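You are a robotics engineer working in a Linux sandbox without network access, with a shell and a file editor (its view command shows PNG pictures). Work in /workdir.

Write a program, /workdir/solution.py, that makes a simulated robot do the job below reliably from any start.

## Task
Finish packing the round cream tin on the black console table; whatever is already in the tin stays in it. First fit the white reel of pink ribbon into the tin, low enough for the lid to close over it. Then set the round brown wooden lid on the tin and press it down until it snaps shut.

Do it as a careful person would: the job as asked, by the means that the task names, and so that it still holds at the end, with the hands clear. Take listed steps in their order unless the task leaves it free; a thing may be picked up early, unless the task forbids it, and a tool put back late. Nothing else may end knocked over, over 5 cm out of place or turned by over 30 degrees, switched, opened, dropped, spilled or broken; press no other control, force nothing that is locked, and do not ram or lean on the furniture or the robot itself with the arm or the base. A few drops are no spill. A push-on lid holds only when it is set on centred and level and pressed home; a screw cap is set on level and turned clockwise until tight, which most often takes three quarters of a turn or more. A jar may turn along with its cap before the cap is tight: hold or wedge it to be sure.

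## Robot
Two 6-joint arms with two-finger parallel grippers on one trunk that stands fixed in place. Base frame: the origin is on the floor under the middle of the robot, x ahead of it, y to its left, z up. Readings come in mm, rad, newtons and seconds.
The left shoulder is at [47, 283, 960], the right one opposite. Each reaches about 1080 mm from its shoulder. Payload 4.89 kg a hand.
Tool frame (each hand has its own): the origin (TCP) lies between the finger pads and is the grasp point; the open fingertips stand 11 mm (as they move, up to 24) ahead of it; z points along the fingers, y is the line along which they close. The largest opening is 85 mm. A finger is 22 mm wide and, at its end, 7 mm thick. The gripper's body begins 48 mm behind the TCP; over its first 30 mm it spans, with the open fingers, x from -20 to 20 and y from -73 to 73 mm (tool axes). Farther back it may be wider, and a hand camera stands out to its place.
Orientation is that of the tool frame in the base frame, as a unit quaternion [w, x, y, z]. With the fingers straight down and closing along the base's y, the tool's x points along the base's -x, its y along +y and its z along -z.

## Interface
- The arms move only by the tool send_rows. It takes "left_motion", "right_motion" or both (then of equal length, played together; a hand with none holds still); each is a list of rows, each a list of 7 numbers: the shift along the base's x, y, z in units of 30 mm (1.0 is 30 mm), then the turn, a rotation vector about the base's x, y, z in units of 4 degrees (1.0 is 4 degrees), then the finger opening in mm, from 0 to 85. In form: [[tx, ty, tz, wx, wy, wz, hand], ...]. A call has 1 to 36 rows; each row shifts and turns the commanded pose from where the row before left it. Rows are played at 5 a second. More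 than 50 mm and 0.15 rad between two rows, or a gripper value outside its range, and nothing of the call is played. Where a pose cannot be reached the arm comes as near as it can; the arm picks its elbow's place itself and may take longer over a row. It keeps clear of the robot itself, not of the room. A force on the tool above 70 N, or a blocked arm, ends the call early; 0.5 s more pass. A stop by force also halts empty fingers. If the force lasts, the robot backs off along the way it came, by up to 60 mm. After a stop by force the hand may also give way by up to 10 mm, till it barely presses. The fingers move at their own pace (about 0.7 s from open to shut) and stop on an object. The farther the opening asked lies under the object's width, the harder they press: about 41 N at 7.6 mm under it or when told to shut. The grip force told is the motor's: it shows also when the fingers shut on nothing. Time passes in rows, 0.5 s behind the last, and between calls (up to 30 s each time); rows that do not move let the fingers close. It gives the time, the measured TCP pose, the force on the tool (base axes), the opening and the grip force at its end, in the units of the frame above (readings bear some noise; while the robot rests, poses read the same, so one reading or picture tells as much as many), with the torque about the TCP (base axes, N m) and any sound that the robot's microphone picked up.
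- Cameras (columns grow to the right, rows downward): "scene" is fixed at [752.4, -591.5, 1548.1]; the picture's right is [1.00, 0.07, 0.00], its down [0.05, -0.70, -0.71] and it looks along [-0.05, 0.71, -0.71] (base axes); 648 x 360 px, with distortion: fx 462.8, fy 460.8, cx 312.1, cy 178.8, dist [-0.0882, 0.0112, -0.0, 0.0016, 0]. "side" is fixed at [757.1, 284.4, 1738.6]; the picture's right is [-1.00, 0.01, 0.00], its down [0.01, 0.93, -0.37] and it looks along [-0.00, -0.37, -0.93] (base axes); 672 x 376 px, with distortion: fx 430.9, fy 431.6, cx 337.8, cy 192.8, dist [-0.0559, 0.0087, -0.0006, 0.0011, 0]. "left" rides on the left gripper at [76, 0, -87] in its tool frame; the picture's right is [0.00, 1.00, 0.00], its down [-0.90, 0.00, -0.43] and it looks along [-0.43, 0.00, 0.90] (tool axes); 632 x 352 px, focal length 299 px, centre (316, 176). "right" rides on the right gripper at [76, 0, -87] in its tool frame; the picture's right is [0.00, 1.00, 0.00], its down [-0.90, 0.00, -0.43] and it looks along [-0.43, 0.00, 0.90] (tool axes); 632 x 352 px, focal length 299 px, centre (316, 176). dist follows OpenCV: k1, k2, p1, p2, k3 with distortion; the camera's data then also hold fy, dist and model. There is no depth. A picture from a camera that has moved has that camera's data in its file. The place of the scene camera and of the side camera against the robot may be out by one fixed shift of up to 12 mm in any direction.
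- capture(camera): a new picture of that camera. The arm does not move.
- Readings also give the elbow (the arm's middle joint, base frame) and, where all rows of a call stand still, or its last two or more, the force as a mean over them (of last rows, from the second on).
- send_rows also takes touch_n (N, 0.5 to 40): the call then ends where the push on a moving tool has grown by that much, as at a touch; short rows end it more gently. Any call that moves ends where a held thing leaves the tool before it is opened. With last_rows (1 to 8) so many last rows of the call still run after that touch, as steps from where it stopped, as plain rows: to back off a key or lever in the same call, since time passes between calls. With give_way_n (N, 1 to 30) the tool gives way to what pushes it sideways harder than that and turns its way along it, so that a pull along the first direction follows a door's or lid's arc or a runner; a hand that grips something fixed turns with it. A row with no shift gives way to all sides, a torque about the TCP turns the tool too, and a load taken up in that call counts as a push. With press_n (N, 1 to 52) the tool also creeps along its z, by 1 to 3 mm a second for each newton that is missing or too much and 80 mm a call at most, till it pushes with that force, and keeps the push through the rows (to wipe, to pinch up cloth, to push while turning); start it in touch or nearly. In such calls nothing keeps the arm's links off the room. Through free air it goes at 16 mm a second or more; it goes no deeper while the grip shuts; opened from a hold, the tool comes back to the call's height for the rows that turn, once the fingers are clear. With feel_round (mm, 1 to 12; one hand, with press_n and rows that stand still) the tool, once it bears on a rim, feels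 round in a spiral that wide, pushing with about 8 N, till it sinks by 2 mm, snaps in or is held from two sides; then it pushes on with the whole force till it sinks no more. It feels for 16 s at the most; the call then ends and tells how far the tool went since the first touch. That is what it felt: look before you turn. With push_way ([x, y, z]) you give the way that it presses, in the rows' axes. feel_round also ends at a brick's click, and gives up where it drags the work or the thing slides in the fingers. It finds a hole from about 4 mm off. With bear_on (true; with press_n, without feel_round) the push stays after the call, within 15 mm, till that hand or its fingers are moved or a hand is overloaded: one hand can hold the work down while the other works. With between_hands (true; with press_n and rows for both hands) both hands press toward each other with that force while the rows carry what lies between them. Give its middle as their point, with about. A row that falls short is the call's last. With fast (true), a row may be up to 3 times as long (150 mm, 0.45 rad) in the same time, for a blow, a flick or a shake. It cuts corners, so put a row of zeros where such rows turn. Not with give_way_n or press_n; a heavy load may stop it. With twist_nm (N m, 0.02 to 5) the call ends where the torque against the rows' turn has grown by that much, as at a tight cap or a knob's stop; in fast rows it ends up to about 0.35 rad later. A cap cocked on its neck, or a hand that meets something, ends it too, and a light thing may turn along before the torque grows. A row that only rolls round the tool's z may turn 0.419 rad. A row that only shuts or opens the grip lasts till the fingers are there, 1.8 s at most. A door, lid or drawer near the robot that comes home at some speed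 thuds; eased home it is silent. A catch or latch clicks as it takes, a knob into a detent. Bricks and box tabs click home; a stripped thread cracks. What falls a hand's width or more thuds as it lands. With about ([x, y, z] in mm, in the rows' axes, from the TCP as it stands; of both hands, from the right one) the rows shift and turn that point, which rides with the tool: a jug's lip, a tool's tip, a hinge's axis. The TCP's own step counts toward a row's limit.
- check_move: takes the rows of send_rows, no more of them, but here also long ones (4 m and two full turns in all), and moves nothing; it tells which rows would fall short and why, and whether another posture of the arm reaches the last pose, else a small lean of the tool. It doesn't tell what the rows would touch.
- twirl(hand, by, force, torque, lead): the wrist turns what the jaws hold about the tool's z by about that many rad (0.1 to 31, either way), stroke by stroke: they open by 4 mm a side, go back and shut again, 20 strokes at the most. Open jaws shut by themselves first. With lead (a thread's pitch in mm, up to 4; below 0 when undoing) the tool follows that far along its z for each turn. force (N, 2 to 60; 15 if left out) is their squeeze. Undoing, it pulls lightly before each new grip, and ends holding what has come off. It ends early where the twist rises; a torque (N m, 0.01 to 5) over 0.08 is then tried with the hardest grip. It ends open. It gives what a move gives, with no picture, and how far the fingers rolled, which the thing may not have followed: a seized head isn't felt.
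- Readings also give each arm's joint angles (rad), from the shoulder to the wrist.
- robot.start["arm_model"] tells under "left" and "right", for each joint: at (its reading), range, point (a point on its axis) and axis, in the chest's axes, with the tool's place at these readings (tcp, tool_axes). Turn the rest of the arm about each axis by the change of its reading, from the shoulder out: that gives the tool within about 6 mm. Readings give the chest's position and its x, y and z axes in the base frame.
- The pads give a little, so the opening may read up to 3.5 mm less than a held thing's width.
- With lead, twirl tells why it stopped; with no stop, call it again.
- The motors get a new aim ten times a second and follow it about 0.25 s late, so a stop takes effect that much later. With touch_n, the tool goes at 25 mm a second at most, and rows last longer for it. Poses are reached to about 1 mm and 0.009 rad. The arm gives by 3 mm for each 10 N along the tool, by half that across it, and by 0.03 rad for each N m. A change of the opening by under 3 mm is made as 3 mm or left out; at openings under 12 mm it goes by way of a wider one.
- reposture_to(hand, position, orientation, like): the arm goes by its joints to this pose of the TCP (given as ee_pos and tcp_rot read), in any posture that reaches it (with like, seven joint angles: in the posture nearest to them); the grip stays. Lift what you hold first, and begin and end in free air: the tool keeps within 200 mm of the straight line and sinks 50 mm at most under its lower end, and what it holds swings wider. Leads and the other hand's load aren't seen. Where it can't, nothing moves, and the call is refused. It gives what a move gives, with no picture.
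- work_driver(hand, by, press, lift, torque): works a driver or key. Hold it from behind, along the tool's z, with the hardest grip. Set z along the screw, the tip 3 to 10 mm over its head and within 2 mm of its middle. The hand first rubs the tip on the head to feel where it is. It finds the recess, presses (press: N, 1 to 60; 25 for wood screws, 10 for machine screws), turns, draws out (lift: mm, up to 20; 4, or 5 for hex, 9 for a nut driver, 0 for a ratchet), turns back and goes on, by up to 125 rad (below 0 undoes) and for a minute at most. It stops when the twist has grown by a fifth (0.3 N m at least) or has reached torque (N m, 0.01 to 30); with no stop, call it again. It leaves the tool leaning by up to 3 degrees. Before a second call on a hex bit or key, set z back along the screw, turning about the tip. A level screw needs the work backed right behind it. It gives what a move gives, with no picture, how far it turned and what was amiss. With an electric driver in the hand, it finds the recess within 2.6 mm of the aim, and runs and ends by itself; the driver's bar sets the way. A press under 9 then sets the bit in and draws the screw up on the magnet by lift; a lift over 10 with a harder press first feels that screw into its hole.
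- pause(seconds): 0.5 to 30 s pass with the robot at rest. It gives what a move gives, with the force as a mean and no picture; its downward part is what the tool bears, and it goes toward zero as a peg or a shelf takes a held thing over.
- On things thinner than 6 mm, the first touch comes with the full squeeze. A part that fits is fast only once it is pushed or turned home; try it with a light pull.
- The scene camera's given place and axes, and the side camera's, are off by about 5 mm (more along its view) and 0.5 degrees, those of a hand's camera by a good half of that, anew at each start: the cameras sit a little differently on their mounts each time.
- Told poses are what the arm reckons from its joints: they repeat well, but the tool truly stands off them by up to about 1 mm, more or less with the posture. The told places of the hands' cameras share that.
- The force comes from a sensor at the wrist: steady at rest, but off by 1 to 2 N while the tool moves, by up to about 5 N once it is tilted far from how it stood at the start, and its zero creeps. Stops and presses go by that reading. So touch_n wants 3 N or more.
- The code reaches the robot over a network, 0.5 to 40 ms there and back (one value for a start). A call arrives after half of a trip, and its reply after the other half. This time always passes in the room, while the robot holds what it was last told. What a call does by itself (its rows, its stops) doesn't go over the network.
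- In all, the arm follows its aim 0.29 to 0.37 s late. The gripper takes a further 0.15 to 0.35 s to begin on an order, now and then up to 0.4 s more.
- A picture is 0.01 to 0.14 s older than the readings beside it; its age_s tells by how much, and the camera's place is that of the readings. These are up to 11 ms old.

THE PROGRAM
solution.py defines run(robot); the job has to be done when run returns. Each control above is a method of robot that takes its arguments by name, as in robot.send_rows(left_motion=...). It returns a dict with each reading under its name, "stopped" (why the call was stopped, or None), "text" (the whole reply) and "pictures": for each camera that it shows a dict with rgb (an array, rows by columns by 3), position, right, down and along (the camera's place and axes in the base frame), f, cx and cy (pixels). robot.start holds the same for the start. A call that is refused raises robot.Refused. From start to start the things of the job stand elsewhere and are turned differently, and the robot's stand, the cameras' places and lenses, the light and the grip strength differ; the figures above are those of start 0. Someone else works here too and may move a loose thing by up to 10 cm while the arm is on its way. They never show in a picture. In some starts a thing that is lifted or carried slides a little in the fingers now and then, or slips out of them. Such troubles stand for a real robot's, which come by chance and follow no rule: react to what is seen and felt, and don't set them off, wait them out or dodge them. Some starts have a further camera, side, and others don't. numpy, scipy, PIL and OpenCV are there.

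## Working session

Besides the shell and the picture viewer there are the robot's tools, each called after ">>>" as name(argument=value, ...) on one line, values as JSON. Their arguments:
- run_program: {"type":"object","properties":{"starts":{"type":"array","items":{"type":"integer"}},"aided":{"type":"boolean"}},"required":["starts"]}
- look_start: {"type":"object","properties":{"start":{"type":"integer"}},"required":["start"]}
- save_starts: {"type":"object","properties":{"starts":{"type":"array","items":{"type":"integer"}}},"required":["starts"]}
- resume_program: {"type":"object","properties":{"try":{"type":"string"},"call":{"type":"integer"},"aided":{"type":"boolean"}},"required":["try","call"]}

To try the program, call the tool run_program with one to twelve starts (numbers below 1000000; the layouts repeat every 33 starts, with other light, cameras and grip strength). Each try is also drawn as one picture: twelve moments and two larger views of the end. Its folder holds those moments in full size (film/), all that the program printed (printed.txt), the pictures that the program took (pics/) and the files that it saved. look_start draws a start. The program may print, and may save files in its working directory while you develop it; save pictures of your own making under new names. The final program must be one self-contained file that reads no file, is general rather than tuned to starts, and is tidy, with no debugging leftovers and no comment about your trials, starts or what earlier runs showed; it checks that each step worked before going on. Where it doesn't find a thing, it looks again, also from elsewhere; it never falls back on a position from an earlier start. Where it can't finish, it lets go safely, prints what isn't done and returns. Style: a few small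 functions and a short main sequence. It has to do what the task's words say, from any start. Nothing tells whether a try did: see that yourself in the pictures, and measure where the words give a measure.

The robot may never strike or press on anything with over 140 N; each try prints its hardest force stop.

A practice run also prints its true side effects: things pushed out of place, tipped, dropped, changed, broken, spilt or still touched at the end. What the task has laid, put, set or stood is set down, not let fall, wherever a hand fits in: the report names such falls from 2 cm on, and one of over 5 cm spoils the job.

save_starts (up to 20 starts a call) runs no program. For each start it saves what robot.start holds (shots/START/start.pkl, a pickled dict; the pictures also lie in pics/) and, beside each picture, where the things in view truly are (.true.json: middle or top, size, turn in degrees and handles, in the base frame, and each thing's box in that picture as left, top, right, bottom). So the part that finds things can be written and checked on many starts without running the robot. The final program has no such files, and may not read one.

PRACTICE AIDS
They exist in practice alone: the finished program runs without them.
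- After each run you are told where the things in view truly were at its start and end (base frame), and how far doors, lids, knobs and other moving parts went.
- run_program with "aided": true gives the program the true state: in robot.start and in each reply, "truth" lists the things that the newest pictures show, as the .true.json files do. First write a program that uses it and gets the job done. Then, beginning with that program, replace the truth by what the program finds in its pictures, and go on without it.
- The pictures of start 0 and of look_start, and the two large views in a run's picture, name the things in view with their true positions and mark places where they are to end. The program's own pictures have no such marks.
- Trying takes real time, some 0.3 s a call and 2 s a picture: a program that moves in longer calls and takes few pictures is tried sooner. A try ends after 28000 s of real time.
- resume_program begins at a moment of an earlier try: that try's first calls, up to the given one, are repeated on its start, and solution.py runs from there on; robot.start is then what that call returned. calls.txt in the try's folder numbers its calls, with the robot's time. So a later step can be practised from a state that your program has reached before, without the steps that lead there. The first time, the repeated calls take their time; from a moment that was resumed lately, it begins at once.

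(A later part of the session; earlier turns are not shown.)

View /workdir/tmp/ov0.png

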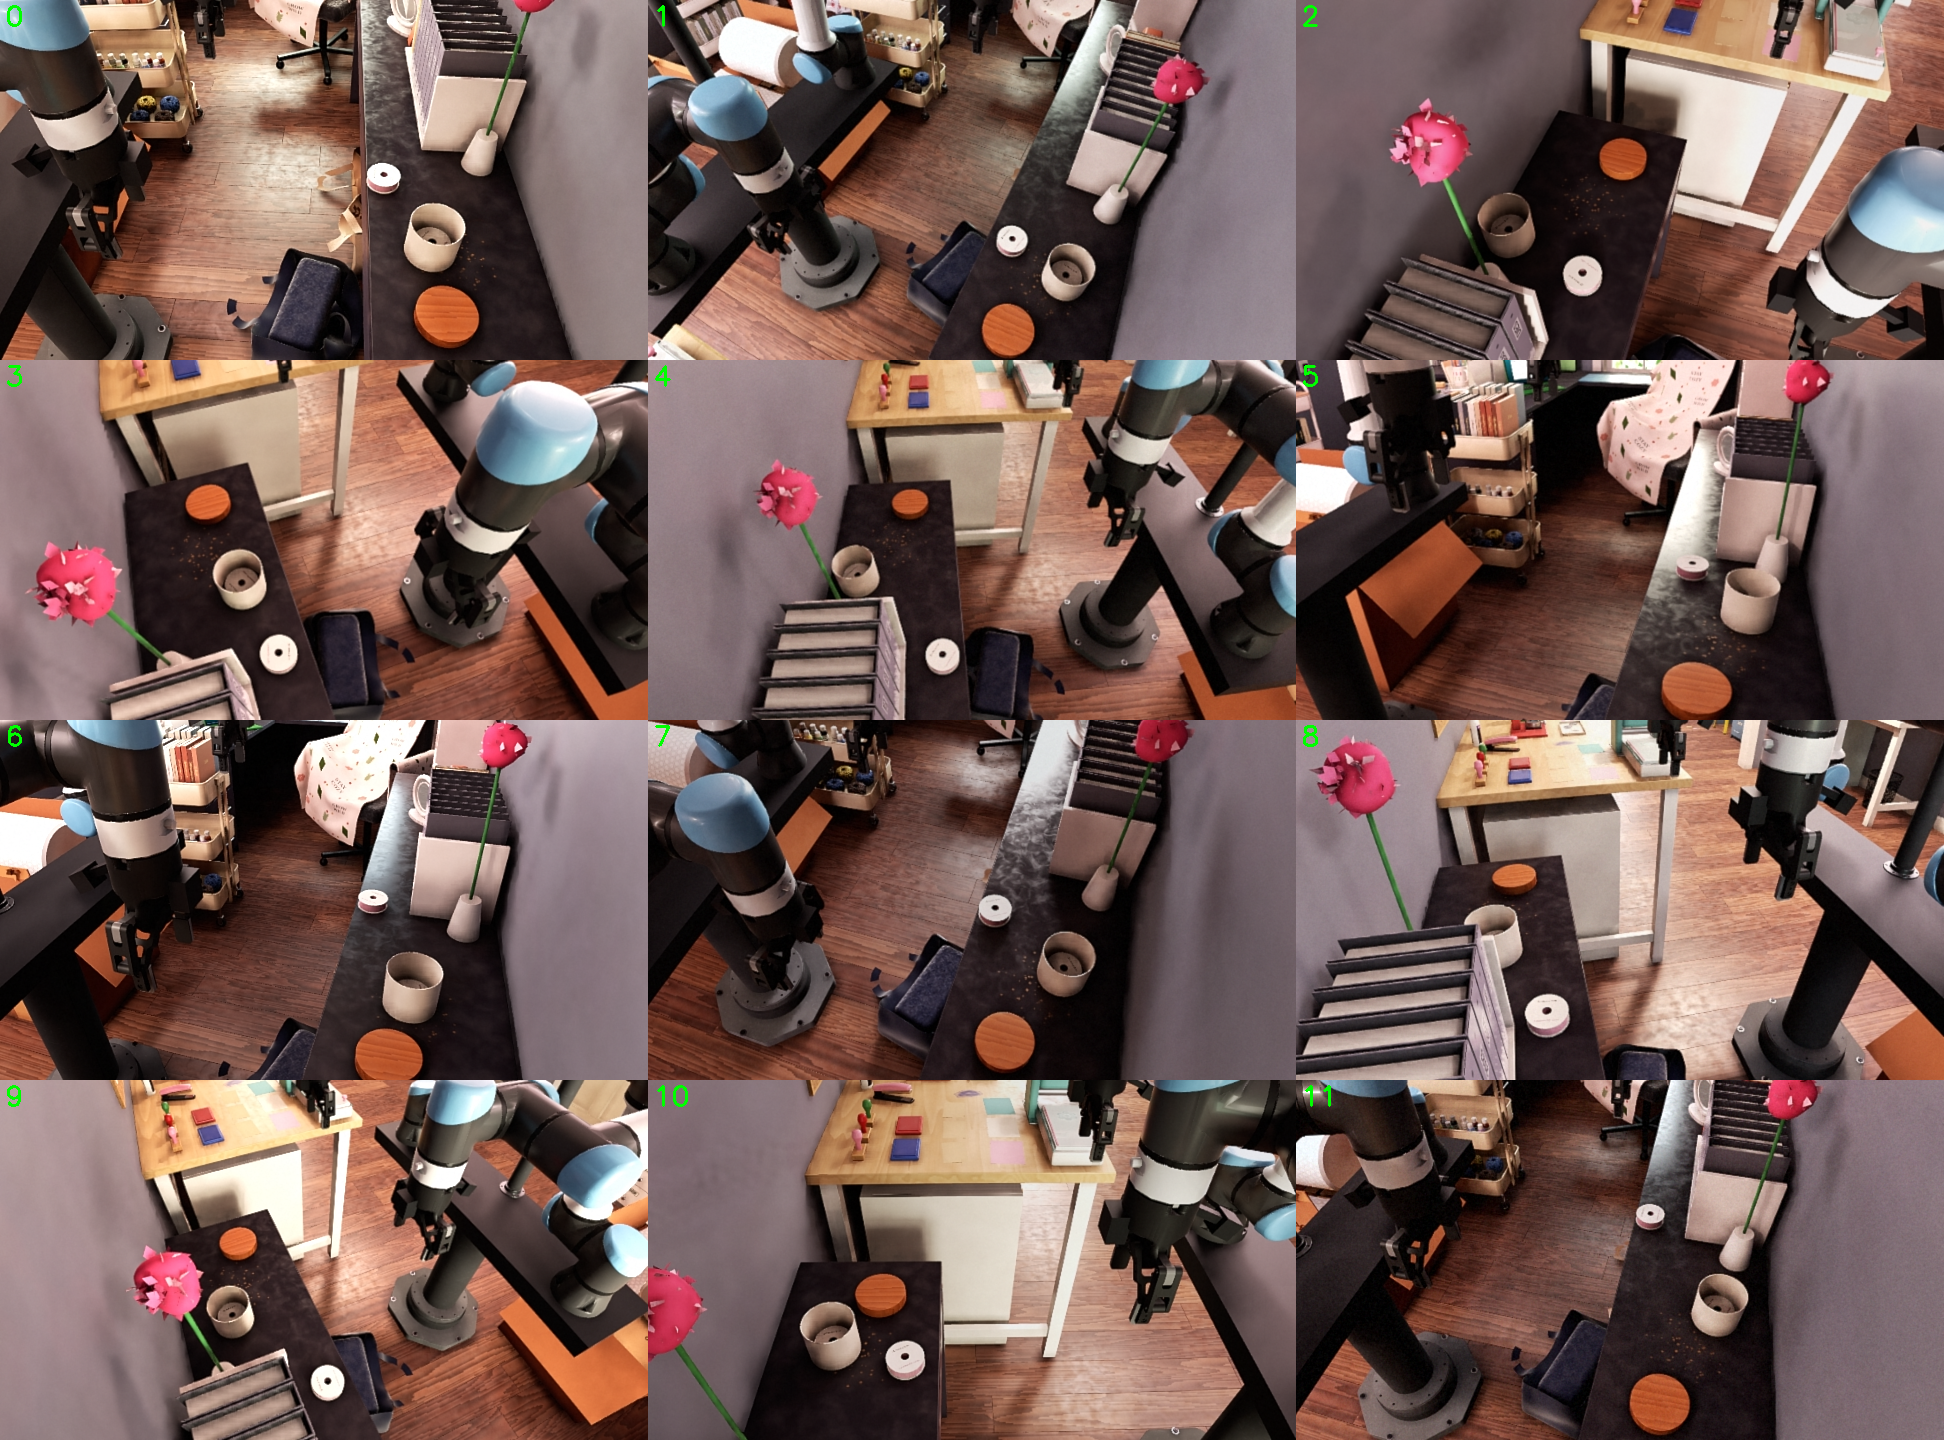

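View /workdir/tmp/ov1.png

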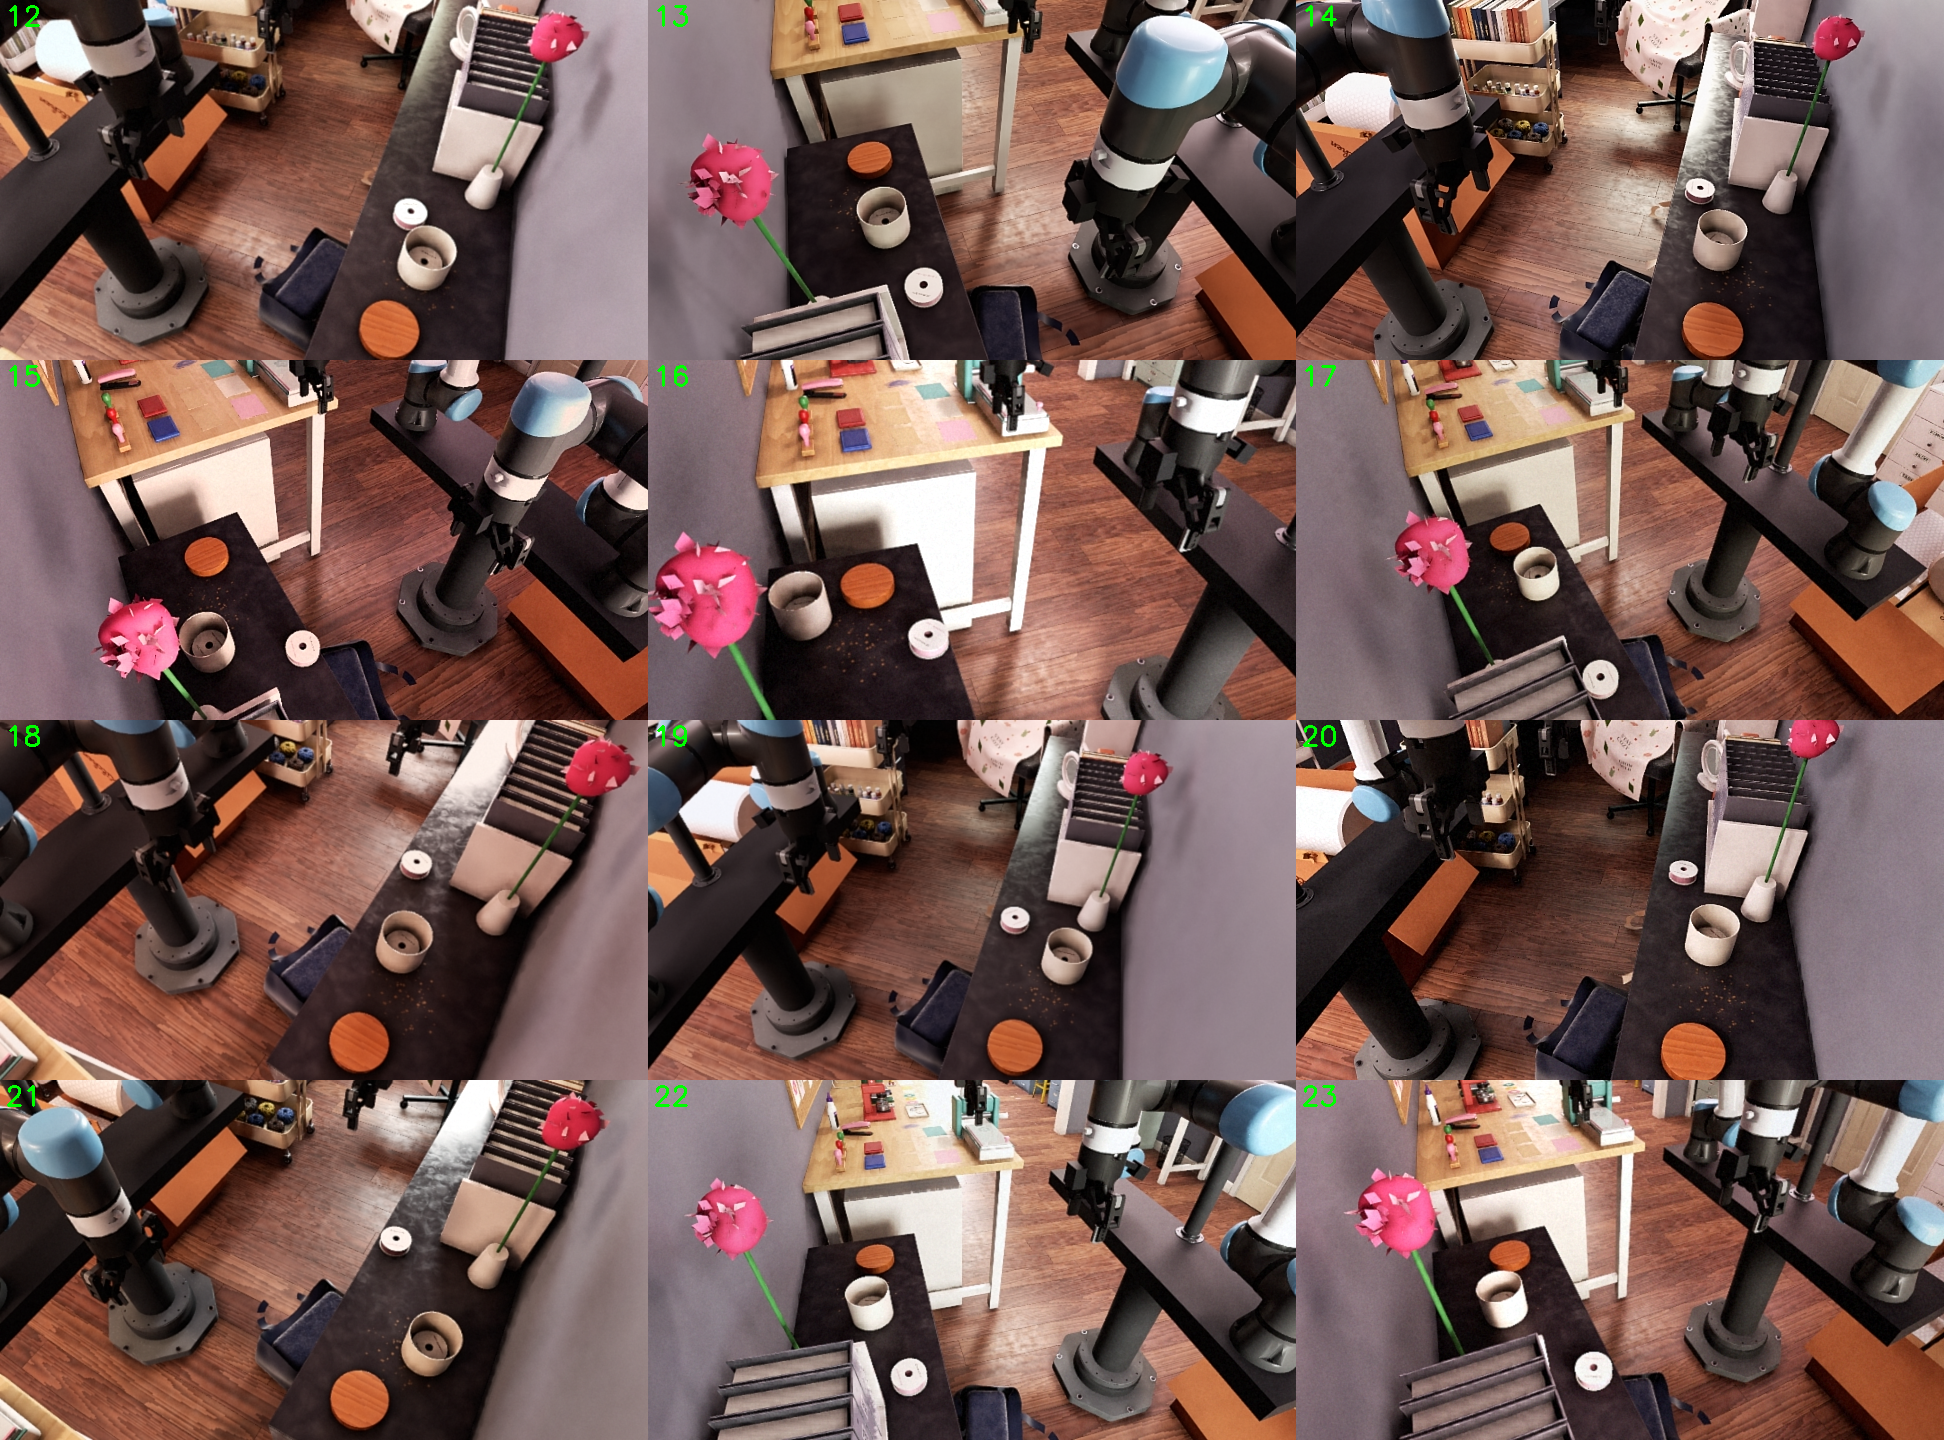

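View /workdir/tmp/ov2.png

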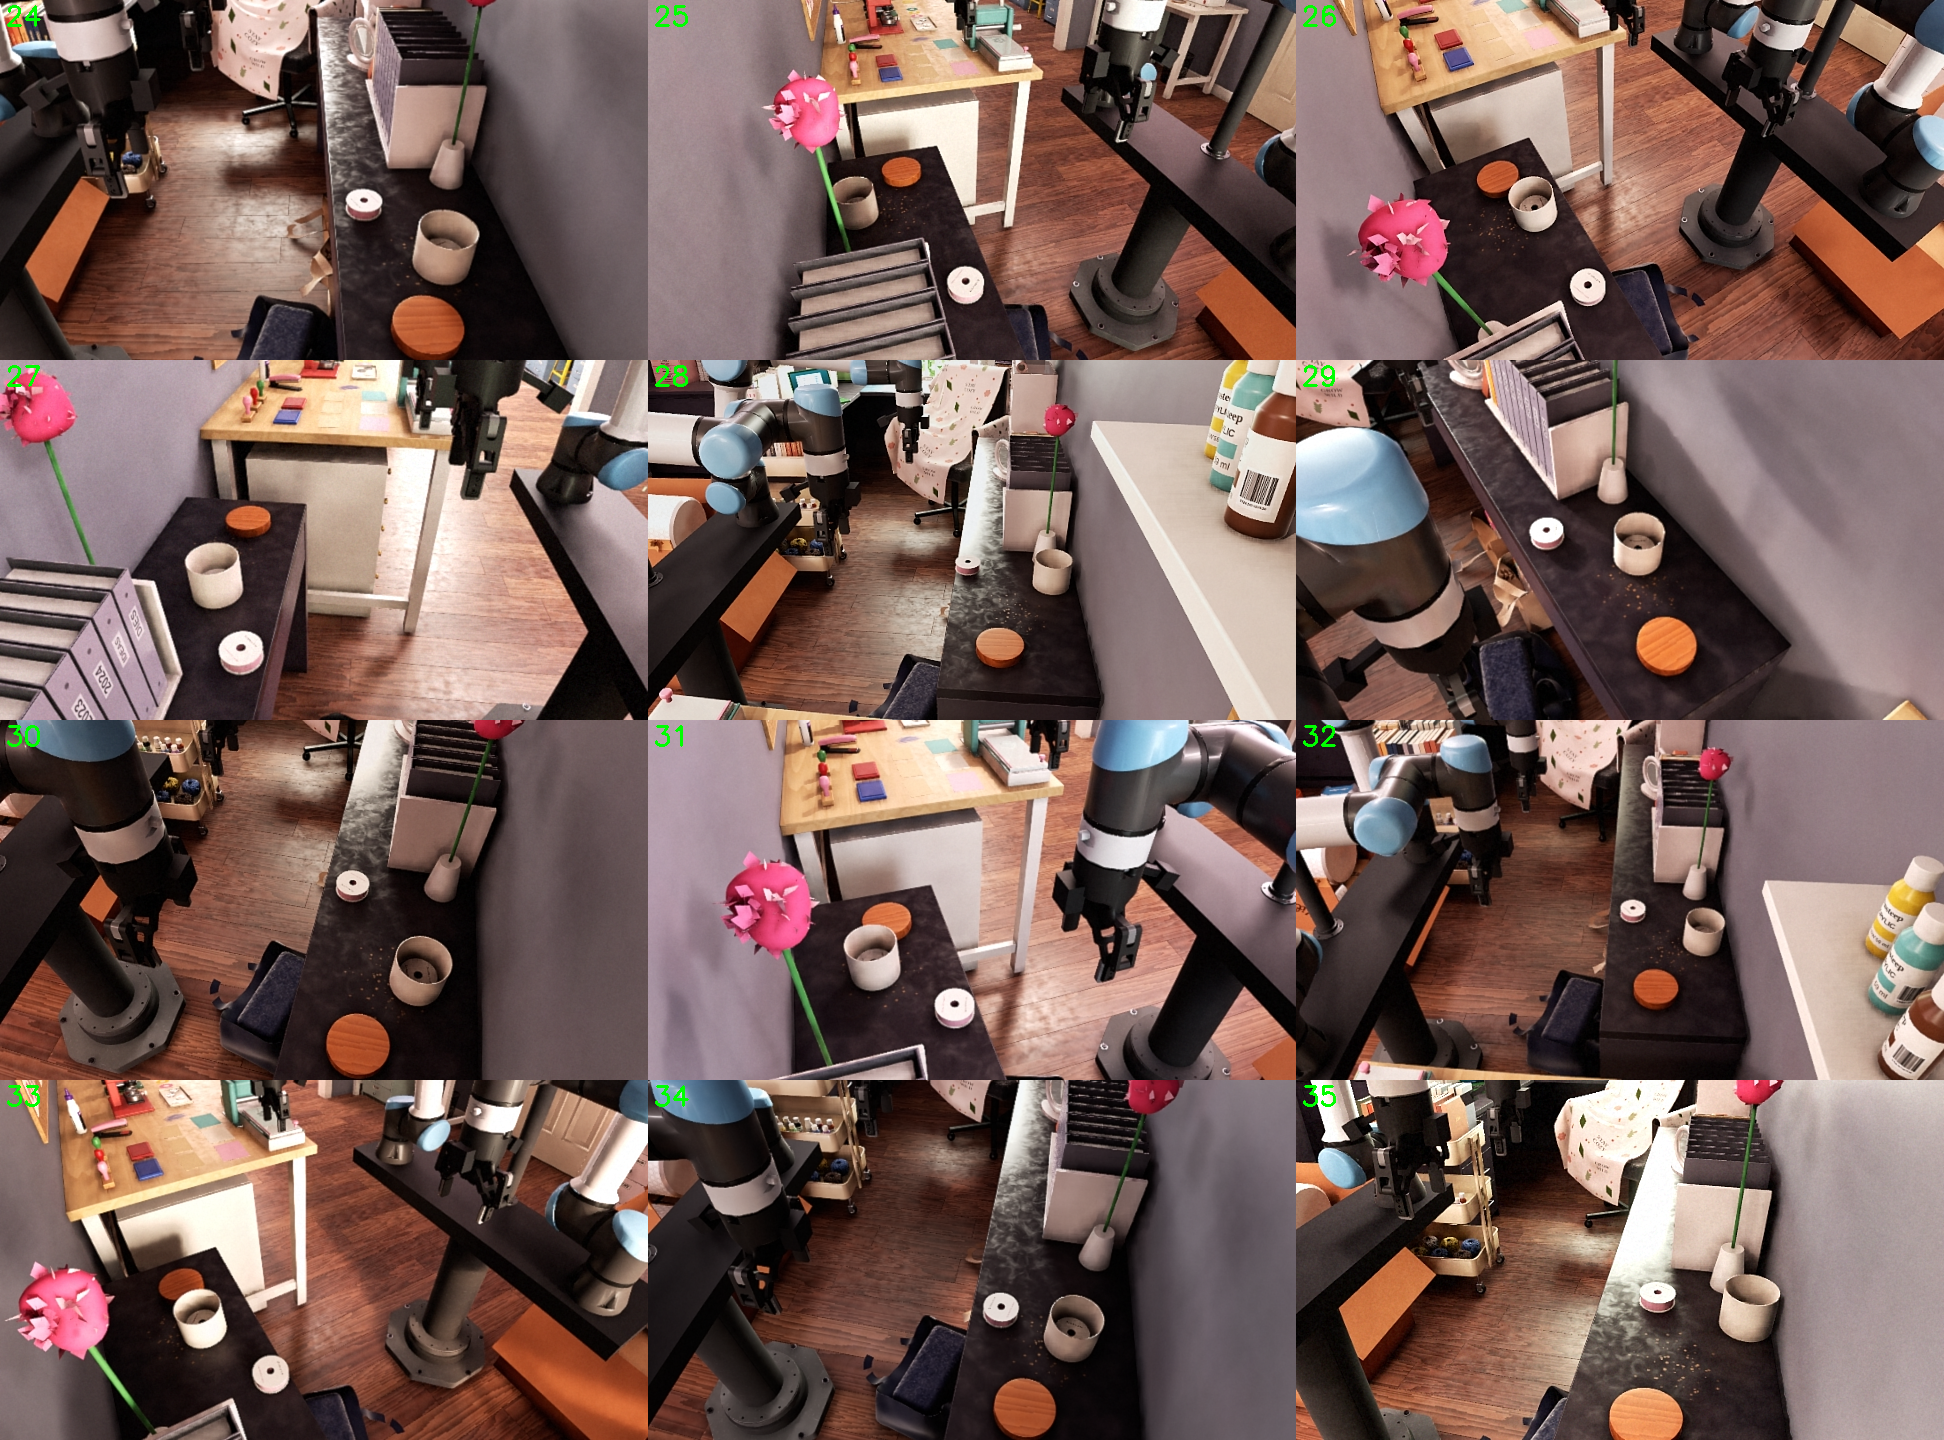

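```bash
cd /workdir; cat > tmp/crop.py <<'E'
import pickle,json,numpy as np,cv2
def proj(c,P):
    P=np.atleast_2d(P)-c['position']
    x=P@c['right'];y=P@c['down'];z=P@c['along']
    x/=z;y/=z
    if 'dist' in c:
        k1,k2,p1,p2,k3=c['dist'];r=x*x+y*y;g=1+k1*r+k2*r*r+k3*r**3
        x,y=x*g+2*p1*x*y+p2*(r+2*x*x),y*g+p1*(r+2*y*y)+2*p2*x*y
    return np.c_[c['f']*x+c['cx'],c.get('fy',c['f'])*y+c['cy']]
if __name__=='__main__':
  rows=[]
  for s,cam in [(6,'scene'),(6,'side'),(7,'scene'),(3,'right'),(30,'right'),(6,'right')]:
    d=pickle.load(open(f'shots/{s}/start.pkl','rb'));c=d['pictures'][cam]
    T={}
    for cc in d['pictures']:
        for t in json.load(open(f'shots/{s}/pics/000_{cc}.true.json'))['things']: T[t['name']]=t
    r=[]
    for n in ['ribbon reel','round tin','round tin lid']:
        u,v=proj(c,np.array(T[n]['centre']))[0]
        r.append(cv2.resize(cv2.getRectSubPix(c['rgb'],(100,100),(float(u),float(v))),(300,300),interpolation=cv2.INTER_CUBIC))
    rows.append(np.vstack(r))
  cv2.imwrite('tmp/crop.png',np.hstack(rows)[...,::-1])
E
python3 tmp/crop.py; cat shots/6/pics/000_scene.true.json; cat shots/18/pics/000_scene.true.json
```

```text
{"time_s": 0.0, "things": [{"name": "ribbon reel", "centre": [835.0, 328.0, 758.0], "size": [77.0, 77.0, 26.0], "yaw": -24.0, "tilt": 0, "foot_top_z": [745.0, 771.0], "box": [358, 170, 388, 194]}, {"name": "round tin", "centre": [956.0, -13.0, 790.0], "size": [108.0, 108.0, 90.0], "yaw": 105.0, "tilt": 0, "foot_top_z": [745.0, 835.0], "box": [383, 232, 443, 304]}, {"name": "card blank", "centre": [605.0, -610.0, 880.0], "size": [130.0, 95.0, 1.0], "yaw": -93.0, "tilt": 0, "foot_top_z": [880.0, 881.0]}, {"name": "kraft gift tag", "centre": [755.0, -610.0, 881.0], "size": [115.0, 70.0, 2.0], "yaw": -86.0, "tilt":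 0, "foot_top_z": [880.0, 881.0]}, {"name": "ink pad", "centre": [895.0, -620.0, 887.0], "size": [116.0, 80.0, 14.0], "yaw": -90.0, "tilt": 0, "foot_top_z": [880.0, 894.0]}, {"name": "embossing folder", "centre": [418.0, -665.0, 940.0], "handles": [[375.0, -556.0, 958.0]], "moves": "turns", "axis": [0.0, 1.0, 0.0], "pivot": [481.0, -670.0, 939.0], "now": -0.0, "shut_open": [0.0, 105.0]}, {"name": "embosser bed", "centre": [420.0, -670.0, 930.0], "moves": "slides", "axis": [0.0, -1.0, 0.0], "now": -1.0, "shut_open": [-1.0, 237.0]}, {"name": "round tin lid", "centre": [930.0, -170.0, 757.0], "size": [119.0, 116.0, 25.0], "yaw": 0.0, "tilt": 0, "foot_top_z": [745.0, 770.0], "box": [355, 308, 424, 372]}]}{"time_s": 0.0, "things": [{"name": "ribbon reel", "centre": [788.0, 312.0, 758.0], "size": [77.0, 77.0, 26.0], "yaw": -28.0, "tilt": 0, "foot_top_z": [745.0, 771.0], "box": [400, 130, 432, 159]}, {"name": "round tin", "centre": [860.0, 65.0, 790.0], "size": [108.0, 108.0, 90.0], "yaw": -15.0, "tilt": 0, "foot_top_z": [745.0, 835.0], "box": [376, 191, 433, 253]}, {"name": "paper flower vase", "centre": [1020.0, 260.0, 996.0], "size": [85.0, 85.0, 503.0], "yaw": 0.0, "tilt": 0, "foot_top_z": [745.0, 1248.0], "box": [474, 9, 643, 215]}, {"name": "ring binder", "centre": [990.0, 365.0, 887.0], "size": [44.0, 190.0, 260.0], "yaw": -90.0, "tilt": 0, "foot_top_z": [757.0, 1017.0], "box": [482, 67, 590, 138]}, {"name": "ring binder", "centre": [990.0, 412.0, 887.0], "size": [44.0, 190.0, 260.0], "yaw": -90.0, "tilt": 0, "foot_top_z": [757.0, 1017.0], "box": [500, 55, 593, 102]}, {"name": "ring binder", "centre": [990.0, 460.0, 887.0], "size": [44.0, 190.0, 260.0], "yaw": -90.0, "tilt": 0, "foot_top_z": [757.0, 1017.0], "box": [505, 44, 597, 89]}, {"name": "ring binder", "centre": [990.0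, 507.0, 887.0], "size": [44.0, 190.0, 260.0], "yaw": -90.0, "tilt": 0, "foot_top_z": [757.0, 1017.0], "box": [511, 34, 566, 64]}, {"name": "ring binder", "centre": [990.0, 555.0, 887.0], "size": [44.0, 190.0, 260.0], "yaw": -90.0, "tilt": 0, "foot_top_z": [757.0, 1017.0], "box": [517, 24, 572, 51]}, {"name": "ribbon reel", "centre": [860.0, 65.0, 762.0], "size": [77.0, 77.0, 26.0], "yaw": -15.0, "tilt": 0, "foot_top_z": [749.0, 775.0], "box": [385, 210, 419, 234]}, {"name": "ring binder", "centre": [990.0, 602.0, 887.0], "size": [44.0, 190.0, 260.0], "yaw": -90.0, "tilt": 0, "foot_top_z": [757.0, 1017.0], "box": [521, 14, 575, 42]}, {"name": "binder rack", "centre": [990.0, 564.0, 855.0], "size": [512.0, 211.0, 220.0], "yaw": -90.0, "tilt": 0, "foot_top_z": [745.0, 965.0], "box": [447, 54, 572, 199]}]}
```

View /workdir/tmp/crop.png

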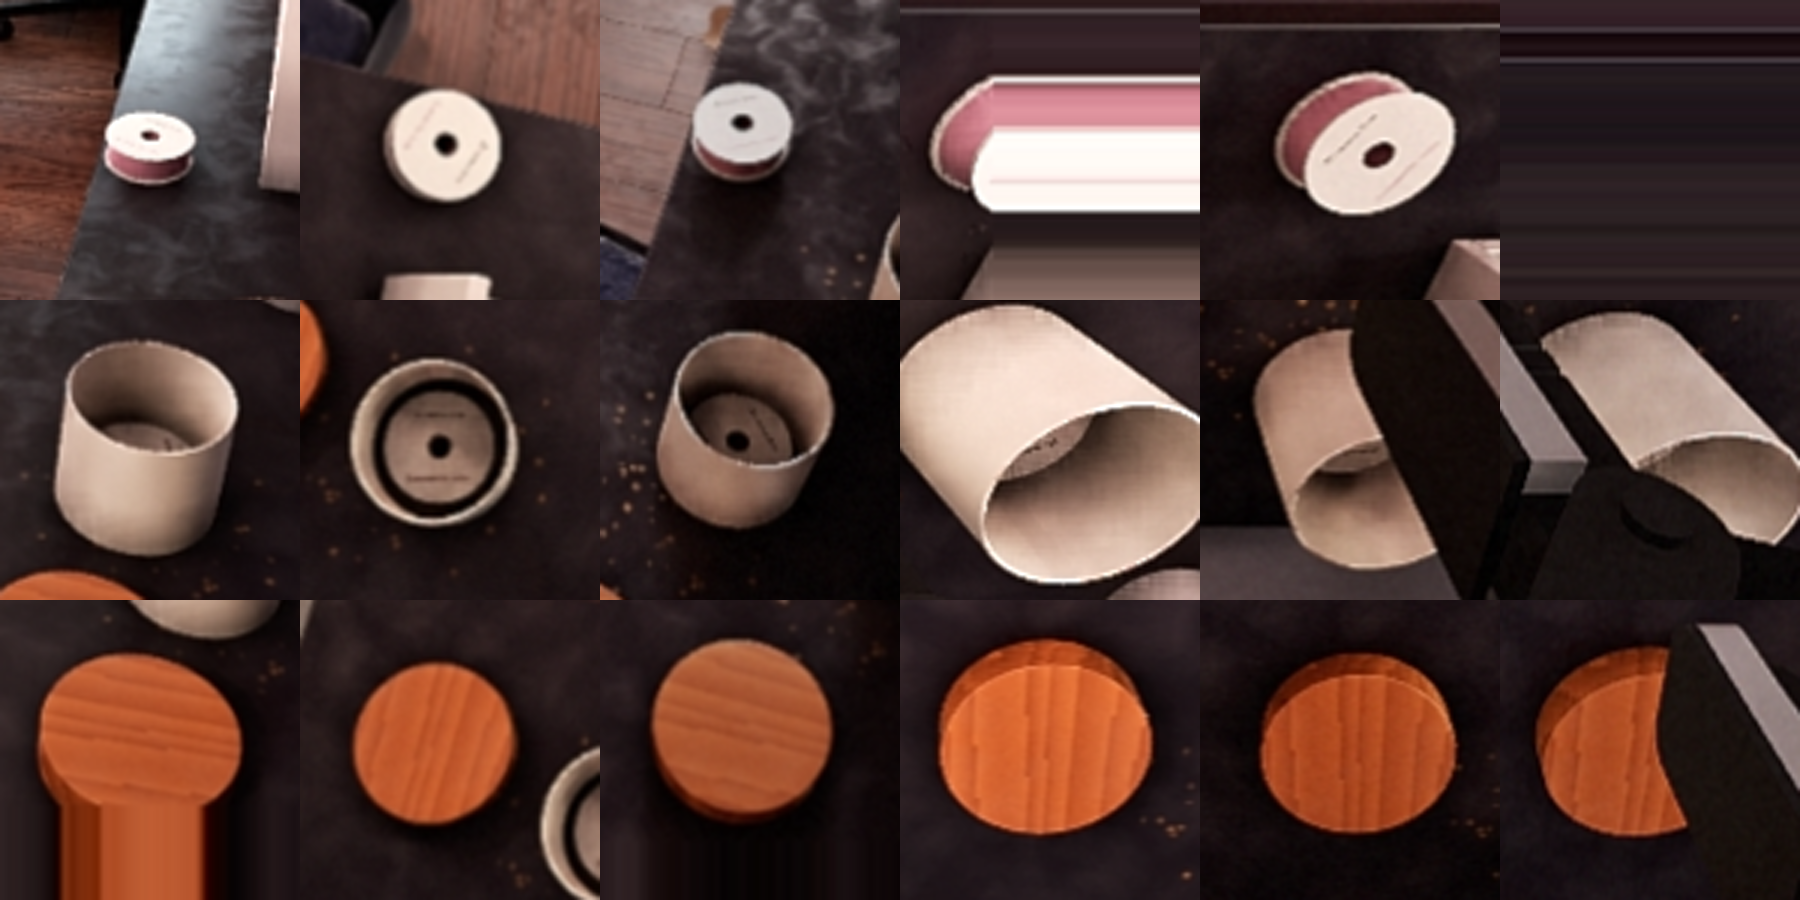

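```bash
cd /workdir; mkdir -p dev; cat > dev/kin.py <<'E'
import numpy as np
from scipy.spatial.transform import Rotation as Rot
BASE={'left':np.array([60,420,960.]),'right':np.array([60,-420,960.])}
def slack(hand,p,z):
    """mm of stretch left in the arm for TCP p and tool axis z"""
    W=np.array(p,float)-242*np.array(z)-BASE[hand]
    r=np.hypot(W[0],W[1]); s=1 if hand=='left' else -1
    az=np.arctan2(W[1],W[0])+s*np.arcsin(134/r)
    u=np.array([np.cos(az),np.sin(az),0]); n=np.array([-u[1],u[0],0])
    a=np.cross(z,n); a/=np.linalg.norm(a)
    if a@np.array([1,0,1])<0 and False: a=-a
    V=W-100*a
    return 817-np.hypot(V@u,V[2])
def tz(tilt,az):
    t,a=np.radians([tilt,az]); return np.array([np.sin(t)*np.cos(a),np.sin(t)*np.sin(a),-np.cos(t)])
if __name__=='__main__':
    print(slack('left',[505.5,241.8,1076.4],tz(0,0)), 817-np.sqrt(425**2+392**2+2*425*392*np.cos(1.8)))
    for hand,p in [('left',(930,-162,757)),('left',(880,-162,757)),('left',(1079,235,850)),('right',(1079,119,850)),('right',(1064,68,850)),('left',(1070,-55,850)),('left',(932,277,770)),('left',(860,-37,770)),('left',(860,-37,860))]:
        print(hand,p)
        for t in (0,15,30,45,60,75):
            print('  ',t,[ (a,int(slack(hand,p,tz(t,a)))) for a in (-90,-60,-45,-30,0,30,45,60,90)])
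E
python3 dev/kin.py
```

```text
308.49766604770343 308.48720561989455
left (930, -162, 757)
   0 [(-90, -121), (-60, -121), (-45, -121), (-30, -121), (0, -121), (30, -121), (45, -121), (60, -121), (90, -121)]
   15 [(-90, -88), (-60, -67), (-45, -62), (-30, -61), (0, -71), (30, -95), (45, -111), (60, -127), (90, -159)]
   30 [(-90, -60), (-60, -22), (-45, -14), (-30, -13), (0, -33), (30, -76), (45, -105), (60, -136), (90, -198)]
   45 [(-90, -42), (-60, 4), (-45, 14), (-30, 15), (0, -12), (30, -67), (45, -103), (60, -147), (90, -238)]
   60 [(-90, -37), (-60, 8), (-45, 21), (-30, 22), (0, -12), (30, -74), (45, -108), (60, -160), (90, -281)]
   75 [(-90, -59), (-60, -15), (-45, 2), (-30, 5), (0, -37), (30, -108), (45, -124), (60, -180), (90, -328)]
left (880, -162, 757)
   0 [(-90, -80), (-60, -80), (-45, -80), (-30, -80), (0, -80), (30, -80), (45, -80), (60, -80), (90, -80)]
   15 [(-90, -45), (-60, -24), (-45, -20), (-30, -20), (0, -31), (30, -55), (45, -71), (60, -87), (90, -119)]
   30 [(-90, -16), (-60, 19), (-45, 27), (-30, 27), (0, 6), (30, -38), (45, -66), (60, -98), (90, -160)]
   45 [(-90, 2), (-60, 47), (-45, 56), (-30, 56), (0, 26), (30, -30), (45, -67), (60, -110), (90, -202)]
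   60 [(-90, 7), (-60, 51), (-45, 62), (-30, 62), (0, 24), (30, -37), (45, -72), (60, -125), (90, -245)]
   75 [(-90, -16), (-60, 27), (-45, 43), (-30, 44), (0, -1), (30, -71), (45, -85), (60, -149), (90, -293)]
left (1079, 235, 850)
   0 [(-90, -119), (-60, -119), (-45, -119), (-30, -119), (0, -119), (30, -119), (45, -119), (60, -119), (90, -119)]
   15 [(-90, -108), (-60, -77), (-45, -66), (-30, -59), (0, -56), (30, -70), (45, -83), (60, -97), (90, -131)]
   30 [(-90, -101), (-60, -41), (-45, -21), (-30, -8), (0, -4), (30, -31), (45, -53), (60, -80), (90, -145)]
   45 [(-90, -96), (-60, -15), (-45, 10), (-30, 27), (0, 30), (30, -6), (45, -35), (60, -70), (90, -159)]
   60 [(-90, -97), (-60, -4), (-45, 21), (-30, 40), (0, 43), (30, -1), (45, -34), (60, -69), (90, -176)]
   75 [(-90, -111), (-60, -23), (-45, 2), (-30, 26), (0, 34), (30, -21), (45, -60), (60, -90), (90, -205)]
right (1079, 119, 850)
   0 [(-90, -236), (-60, -236), (-45, -236), (-30, -236), (0, -236), (30, -236), (45, -236), (60, -236), (90, -236)]
   15 [(-90, -267), (-60, -234), (-45, -217), (-30, -202), (0, -180), (30, -173), (45, -175), (60, -182), (90, -206)]
   30 [(-90, -299), (-60, -234), (-45, -202), (-30, -175), (0, -134), (30, -120), (45, -124), (60, -136), (90, -180)]
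   45 [(-90, -332), (-60, -236), (-45, -193), (-30, -157), (0, -104), (30, -84), (45, -89), (60, -104), (90, -161)]
   60 [(-90, -367), (-60, -239), (-45, -191), (-30, -156), (0, -95), (30, -69), (45, -75), (60, -93), (90, -150)]
   75 [(-90, -409), (-60, -245), (-45, -209), (-30, -181), (0, -108), (30, -77), (45, -87), (60, -110), (90, -158)]
right (1064, 68, 850)
   0 [(-90, -199), (-60, -199), (-45, -199), (-30, -199), (0, -199), (30, -199), (45, -199), (60, -199), (90, -199)]
   15 [(-90, -229), (-60, -195), (-45, -179), (-30, -164), (0, -143), (30, -136), (45, -139), (60, -147), (90, -172)]
   30 [(-90, -259), (-60, -193), (-45, -162), (-30, -135), (0, -96), (30, -83), (45, -89), (60, -101), (90, -148)]
   45 [(-90, -290), (-60, -193), (-45, -152), (-30, -117), (0, -65), (30, -47), (45, -54), (60, -70), (90, -129)]
   60 [(-90, -323), (-60, -196), (-45, -150), (-30, -115), (0, -55), (30, -32), (45, -40), (60, -59), (90, -119)]
   75 [(-90, -365), (-60, -200), (-45, -170), (-30, -141), (0, -68), (30, -41), (45, -53), (60, -77), (90, -122)]
left (1070, -55, 850)
   0 [(-90, -199), (-60, -199), (-45, -199), (-30, -199), (0, -199), (30, -199), (45, -199), (60, -199), (90, -199)]
   15 [(-90, -172), (-60, -147), (-45, -139), (-30, -136), (0, -142), (30, -163), (45, -178), (60, -194), (90, -228)]
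   30 [(-90, -149), (-60, -102), (-45, -89), (-30, -83), (0, -95), (30, -134), (45, -161), (60, -191), (90, -257)]
   45 [(-90, -131), (-60, -71), (-45, -54), (-30, -47), (0, -64), (30, -115), (45, -149), (60, -191), (90, -287)]
   60 [(-90, -121), (-60, -60), (-45, -41), (-30, -32), (0, -54), (30, -113), (45, -148), (60, -193), (90, -320)]
   75 [(-90, -123), (-60, -78), (-45, -53), (-30, -41), (0, -66), (30, -139), (45, -169), (60, -196), (90, -361)]
left (932, 277, 770)
   0 [(-90, 41), (-60, 41), (-45, 41), (-30, 41), (0, 41), (30, 41), (45, 41), (60, 41), (90, 41)]
   15 [(-90, 50), (-60, 80), (-45, 92), (-30, 99), (0, 102), (30, 88), (45, 77), (60, 62), (90, 29)]
   30 [(-90, 54), (-60, 113), (-45, 133), (-30, 146), (0, 150), (30, 124), (45, 103), (60, 76), (90, 14)]
   45 [(-90, 53), (-60, 134), (-45, 159), (-30, 175), (0, 178), (30, 143), (45, 115), (60, 82), (90, -2)]
   60 [(-90, 45), (-60, 140), (-45, 162), (-30, 179), (0, 183), (30, 138), (45, 107), (60, 76), (90, -22)]
   75 [(-90, 20), (-60, 114), (-45, 132), (-30, 154), (0, 163), (30, 108), (45, 71), (60, 44), (90, -53)]
left (860, -37, 770)
   0 [(-90, 3), (-60, 3), (-45, 3), (-30, 3), (0, 3), (30, 3), (45, 3), (60, 3), (90, 3)]
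   15 [(-90, 34), (-60, 57), (-45, 63), (-30, 65), (0, 56), (30, 34), (45, 18), (60, 2), (90, -29)]
   30 [(-90, 58), (-60, 101), (-45, 111), (-30, 114), (0, 97), (30, 56), (45, 28), (60, -2), (90, -65)]
   45 [(-90, 75), (-60, 128), (-45, 141), (-30, 144), (0, 120), (30, 66), (45, 31), (60, -9), (90, -102)]
   60 [(-90, 81), (-60, 131), (-45, 146), (-30, 150), (0, 120), (30, 59), (45, 26), (60, -20), (90, -142)]
   75 [(-90, 71), (-60, 104), (-45, 124), (-30, 131), (0, 95), (30, 23), (45, 4), (60, -34), (90, -188)]
left (860, -37, 860)
   0 [(-90, -6), (-60, -6), (-45, -6), (-30, -6), (0, -6), (30, -6), (45, -6), (60, -6), (90, -6)]
   15 [(-90, 24), (-60, 49), (-45, 55), (-30, 57), (0, 49), (30, 25), (45, 9), (60, -6), (90, -40)]
   30 [(-90, 52), (-60, 97), (-45, 109), (-30, 112), (0, 95), (30, 52), (45, 23), (60, -9), (90, -74)]
   45 [(-90, 74), (-60, 132), (-45, 146), (-30, 150), (0, 125), (30, 68), (45, 31), (60, -13), (90, -109)]
   60 [(-90, 87), (-60, 144), (-45, 160), (-30, 165), (0, 134), (30, 69), (45, 32), (60, -18), (90, -146)]
   75 [(-90, 85), (-60, 126), (-45, 148), (-30, 155), (0, 118), (30, 42), (45, 19), (60, -29), (90, -189)]
```

```bash
cd /workdir; cat > dev/base.py <<'E'
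import numpy as np, cv2, pickle
from scipy.spatial.transform import Rotation as Rot
def quat(q): return Rot.from_quat([q[1],q[2],q[3],q[0]])
DOWN=Rot.from_quat([0,1,0,0])
def ori(tilt=0,az=0,roll=0):
    """tool leaning by tilt toward heading az, rolled about its own axis"""
    return Rot.from_euler('z',az,degrees=True)*Rot.from_euler('y',-tilt,degrees=True)*DOWN*Rot.from_euler('z',roll,degrees=True)
class Bot:
    def __init__(s,robot):
        s.r=robot; s.last=robot.start; s.grip={h:min(85.,robot.start[h+'_grip_width']) for h in('left','right')}; s.n=0
    def pos(s,h): return np.array(s.last[h+'_ee_pos'],float)
    def rot(s,h): return quat(s.last[h+'_tcp_rot'])
    def show(s,tag,hands=('left','right')):
        L=s.last
        print(f"[{tag}] t={L['time_s']} stopped={L['stopped']}")
        for h in hands: print('    ',h,L[h+'_ee_pos'],np.round(s.rot(h).apply([0,0,1]),3),'F',L[h+'_force'],'T',L[h+'_ft_torque'],'w',L[h+'_grip_width'],L[h+'_grasp_force'])
        known=('time_s','left_','right_','chest')
        for l in L['text'].split('\n'):
            if l.strip() and not l.startswith(known): print('     |',l)
    def move(s,tag,step=35.,hold=0,**kw):
        goals={h:kw.pop(h) for h in('left','right') if h in kw}
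        d={};n=1
        for h,(p,R,g) in goals.items():
            dp=np.zeros(3) if p is None else np.array(p,float)-s.pos(h)
            dr=np.zeros(3) if R is None else (R*s.rot(h).inv()).as_rotvec()
            if g is not None: s.grip[h]=g
            d[h]=dp,dr; n=max(n,int(np.ceil(np.linalg.norm(dp)/step)),int(np.ceil(np.linalg.norm(dr)/0.12)))
        n=min(n,36-hold)
        rows={h+'_motion':[[*map(float,dp/30/n),*map(float,np.degrees(dr)/4/n),float(s.grip[h])]]*n+[[0]*6+[float(s.grip[h])]]*hold for h,(dp,dr) in d.items()}
        s.last=s.r.send_rows(**rows,**kw); s.show(tag,list(goals)); return s.last
    def shift(s,tag,n=1,hold=0,**kw):
        goals={h:kw.pop(h) for h in('left','right') if h in kw}
        rows={h+'_motion':[[*map(float,np.array(dp)/30/n),0,0,0,float(s.grip[h])]]*n+[[0]*6+[float(s.grip[h])]]*hold for h,dp in goals.items()}
        s.last=s.r.send_rows(**rows,**kw); s.show(tag,list(goals)); return s.last
    def snap(s,cam):
        r=s.r.capture(camera=cam); s.n+=1
        pickle.dump({k:v for k,v in r.items()},open(f'cap{s.n:02d}_{cam}.pkl','wb'))
        for t in truth(r):
            if 'tin' in t['name'] or 'reel' in t['name']: print('     truth',cam,{k:v for k,v in t.items() if k not in('box',)})
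        return r
def truth(r):
    t=r.get('truth') or []
    if isinstance(t,dict): t=t.get('things',[])
    return t
E
cat > dev/e1.py <<'E'
def run(robot):
    b=Bot(robot)
    print(robot.start.keys()); print(robot.start.get('truth'))
    reel=np.array([811,231.]);tin=np.array([847,47.]);lid=np.array([880,-220.])
    r=b.move('over',left=([*reel,900],ori(),85),right=([*lid,880],ori(),85))
    print(r.keys(),r['pictures'].keys()); print(r['text'])
    b.snap('left');b.snap('right');b.snap('scene');b.snap('side')
    b.move('pre',left=([*reel,800],ori(),85))
    b.snap('left')
    b.move('down',step=5,left=([*reel,771+3],ori(),85),touch_n=5)
    b.snap('left')
    b.move('grip',left=(None,None,68))
    b.snap('left')
    b.move('up',left=([*reel,885],ori(),None),hold=3)
    b.snap('left')
    b.move('overtin',left=([*tin,885],ori(),None),hold=3)
    b.snap('left');b.snap('scene');b.snap('side')
    b.move('in',step=4,left=([*tin,795],ori(),None),touch_n=4)
    b.shift('still',left=[0,0,0],hold=3)
    b.snap('left');b.snap('scene');b.snap('side')
    b.move('open',left=(None,None,81))
    b.snap('left');b.snap('side')
    b.shift('out',left=[0,0,90],n=9)
    b.snap('left');b.snap('scene');b.snap('side')
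E
cat dev/base.py dev/e1.py > solution.py
```

```text
(no output)
```

>>> run_program(starts=[3], aided=true)

```text
start 3: the program ran to its end; ended at 27 s after 29 calls; force stops 0; side effects: round tin is still touched; picture: runs/003_start3/film.png
truly, at the start (base frame, mm): ribbon reel middle [811.0, 231.0, 758.0], turned 76.0 degrees; round tin middle [847.0, 47.0, 790.0], turned -65.0 degrees; round tin lid middle [880.0, -220.0, 757.0], turned 0.0 degrees; kraft gift tag middle [705.0, -660.0, 881.0], turned -86.0 degrees; card blank middle [555.0, -660.0, 880.0], turned -93.0 degrees
truly, at the end (base frame, mm): ribbon reel middle [836.0, 170.0, 758.0], turned 74.0 degrees; round tin middle [848.0, 48.0, 880.0], turned -65.0 degrees; ribbon reel middle [848.0, 48.0, 852.0], turned -65.0 degrees; round tin lid middle [880.0, -220.0, 757.0], turned 0.0 degrees; paper flower vase middle [1020.0, 210.0, 996.0], turned 0.0 degrees; ring binder middle [990.0, 315.0, 887.0], turned -90.0 degrees; ring binder middle [990.0, 362.0, 887.0], turned -90.0 degrees; ring binder middle [990.0, 410.0, 887.0], turned -90.0 degrees; ring binder middle [990.0, 457.0, 887.0], turned -90.0 degrees; rubber stamp middle [975.0, -650.0, 919.0], turned -90.0 degrees; binder rack middle [990.0, 514.0, 855.0], turned -90.0 degrees
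truly, parts that move: near console drawer slides from 0 (shut) to 240 (open) mm: 0 at the start, 0 to 0 on the way, 0 at the end
[847.0, 48.0, 790.0], 'size': [108.0, 108.0, 90.0], 'yaw': -65.0, 'tilt': 0, 'foot_top_z': [745.0, 835.0]}
     truth side {'name': 'ribbon reel', 'centre': [847.0, 48.0, 762.0], 'size': [77.0, 77.0, 26.0], 'yaw': -65.0, 'tilt': 0, 'foot_top_z': [749.0, 775.0]}
     truth side {'name': 'round tin lid', 'centre': [880.0, -220.0, 757.0], 'size': [119.0, 116.0, 25.0], 'yaw': 0.0, 'tilt': 0, 'foot_top_z': [745.0, 770.0]}
[out] t=26.4 stopped=None
     left [847.6, 47.5, 902.7] [ 0.006 -0.002 -1.   ] F [0.1, -0.4, -0.9] T [0.04, 0.0, -0.02] w 68.6 0.1
     | left joints allow a turn about the tool's z of: [3.316, -2.618]
     truth left {'name': 'ribbon reel', 'centre': [836.0, 170.0, 758.0], 'size': [77.0, 77.0, 26.0], 'yaw': 74.0, 'tilt': 0, 'foot_top_z': [745.0, 771.0]}
     truth left {'name': 'round tin', 'centre': [848.0, 48.0, 880.0], 'size': [108.0, 108.0, 90.0], 'yaw': -65.0, 'tilt': 0, 'foot_top_z': [834.0, 925.0]}
     truth left {'name': 'ribbon reel', 'centre': [848.0, 48.0, 852.0], 'size': [77.0, 77.0, 26.0], 'yaw': -65.0, 'tilt': 0, 'foot_top_z': [838.0, 865.0]}
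     truth left {'name': 'round tin lid', 'centre': [880.0, -220.0, 757.0], 'size': [119.0, 116.0, 25.0], 'yaw': 0.0, 'tilt': 0, 'foot_top_z': [745.0, 770.0]}
     truth scene {'name': 'ribbon reel', 'centre': [836.0, 170.0, 758.0], 'size': [77.0, 77.0, 26.0], 'yaw': 74.0, 'tilt': 0, 'foot_top_z': [745.0, 771.0]}
     truth scene {'name': 'round tin', 'centre': [848.0, 48.0, 880.0], 'size': [108.0, 108.0, 90.0], 'yaw': -65.0, 'tilt': 0, 'foot_top_z': [834.0, 925.0]}
     truth scene {'name': 'ribbon reel', 'centre': [848.0, 48.0, 852.0], 'size': [77.0, 77.0, 26.0], 'yaw': -65.0, 'tilt': 0, 'foot_top_z': [838.0, 865.0]}
     truth scene {'name': 'round tin lid', 'centre': [880.0, -220.0, 757.0], 'size': [119.0, 116.0, 25.0], 'yaw': 0.0, 'tilt': 0, 'foot_top_z': [745.0, 770.0]}
     truth side {'name': 'ribbon reel', 'centre': [836.0, 170.0, 758.0], 'size': [77.0, 77.0, 26.0], 'yaw': 74.0, 'tilt': 0, 'foot_top_z': [745.0, 771.0]}
     truth side {'name': 'round tin', 'centre': [848.0, 48.0, 880.0], 'size': [108.0, 108.0, 90.0], 'yaw': -65.0, 'tilt': 0, 'foot_top_z': [834.0, 925.0]}
     truth side {'name': 'ribbon reel', 'centre': [848.0, 48.0, 852.0], 'size': [77.0, 77.0, 26.0], 'yaw': -65.0, 'tilt': 0, 'foot_top_z': [838.0, 865.0]}
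     truth side {'name': 'round tin lid', 'centre': [880.0, -220.0, 757.0], 'size': [119.0, 116.0, 25.0], 'yaw': 0.0, 'tilt': 0, 'foot_top_z': [745.0, 770.0]}
```

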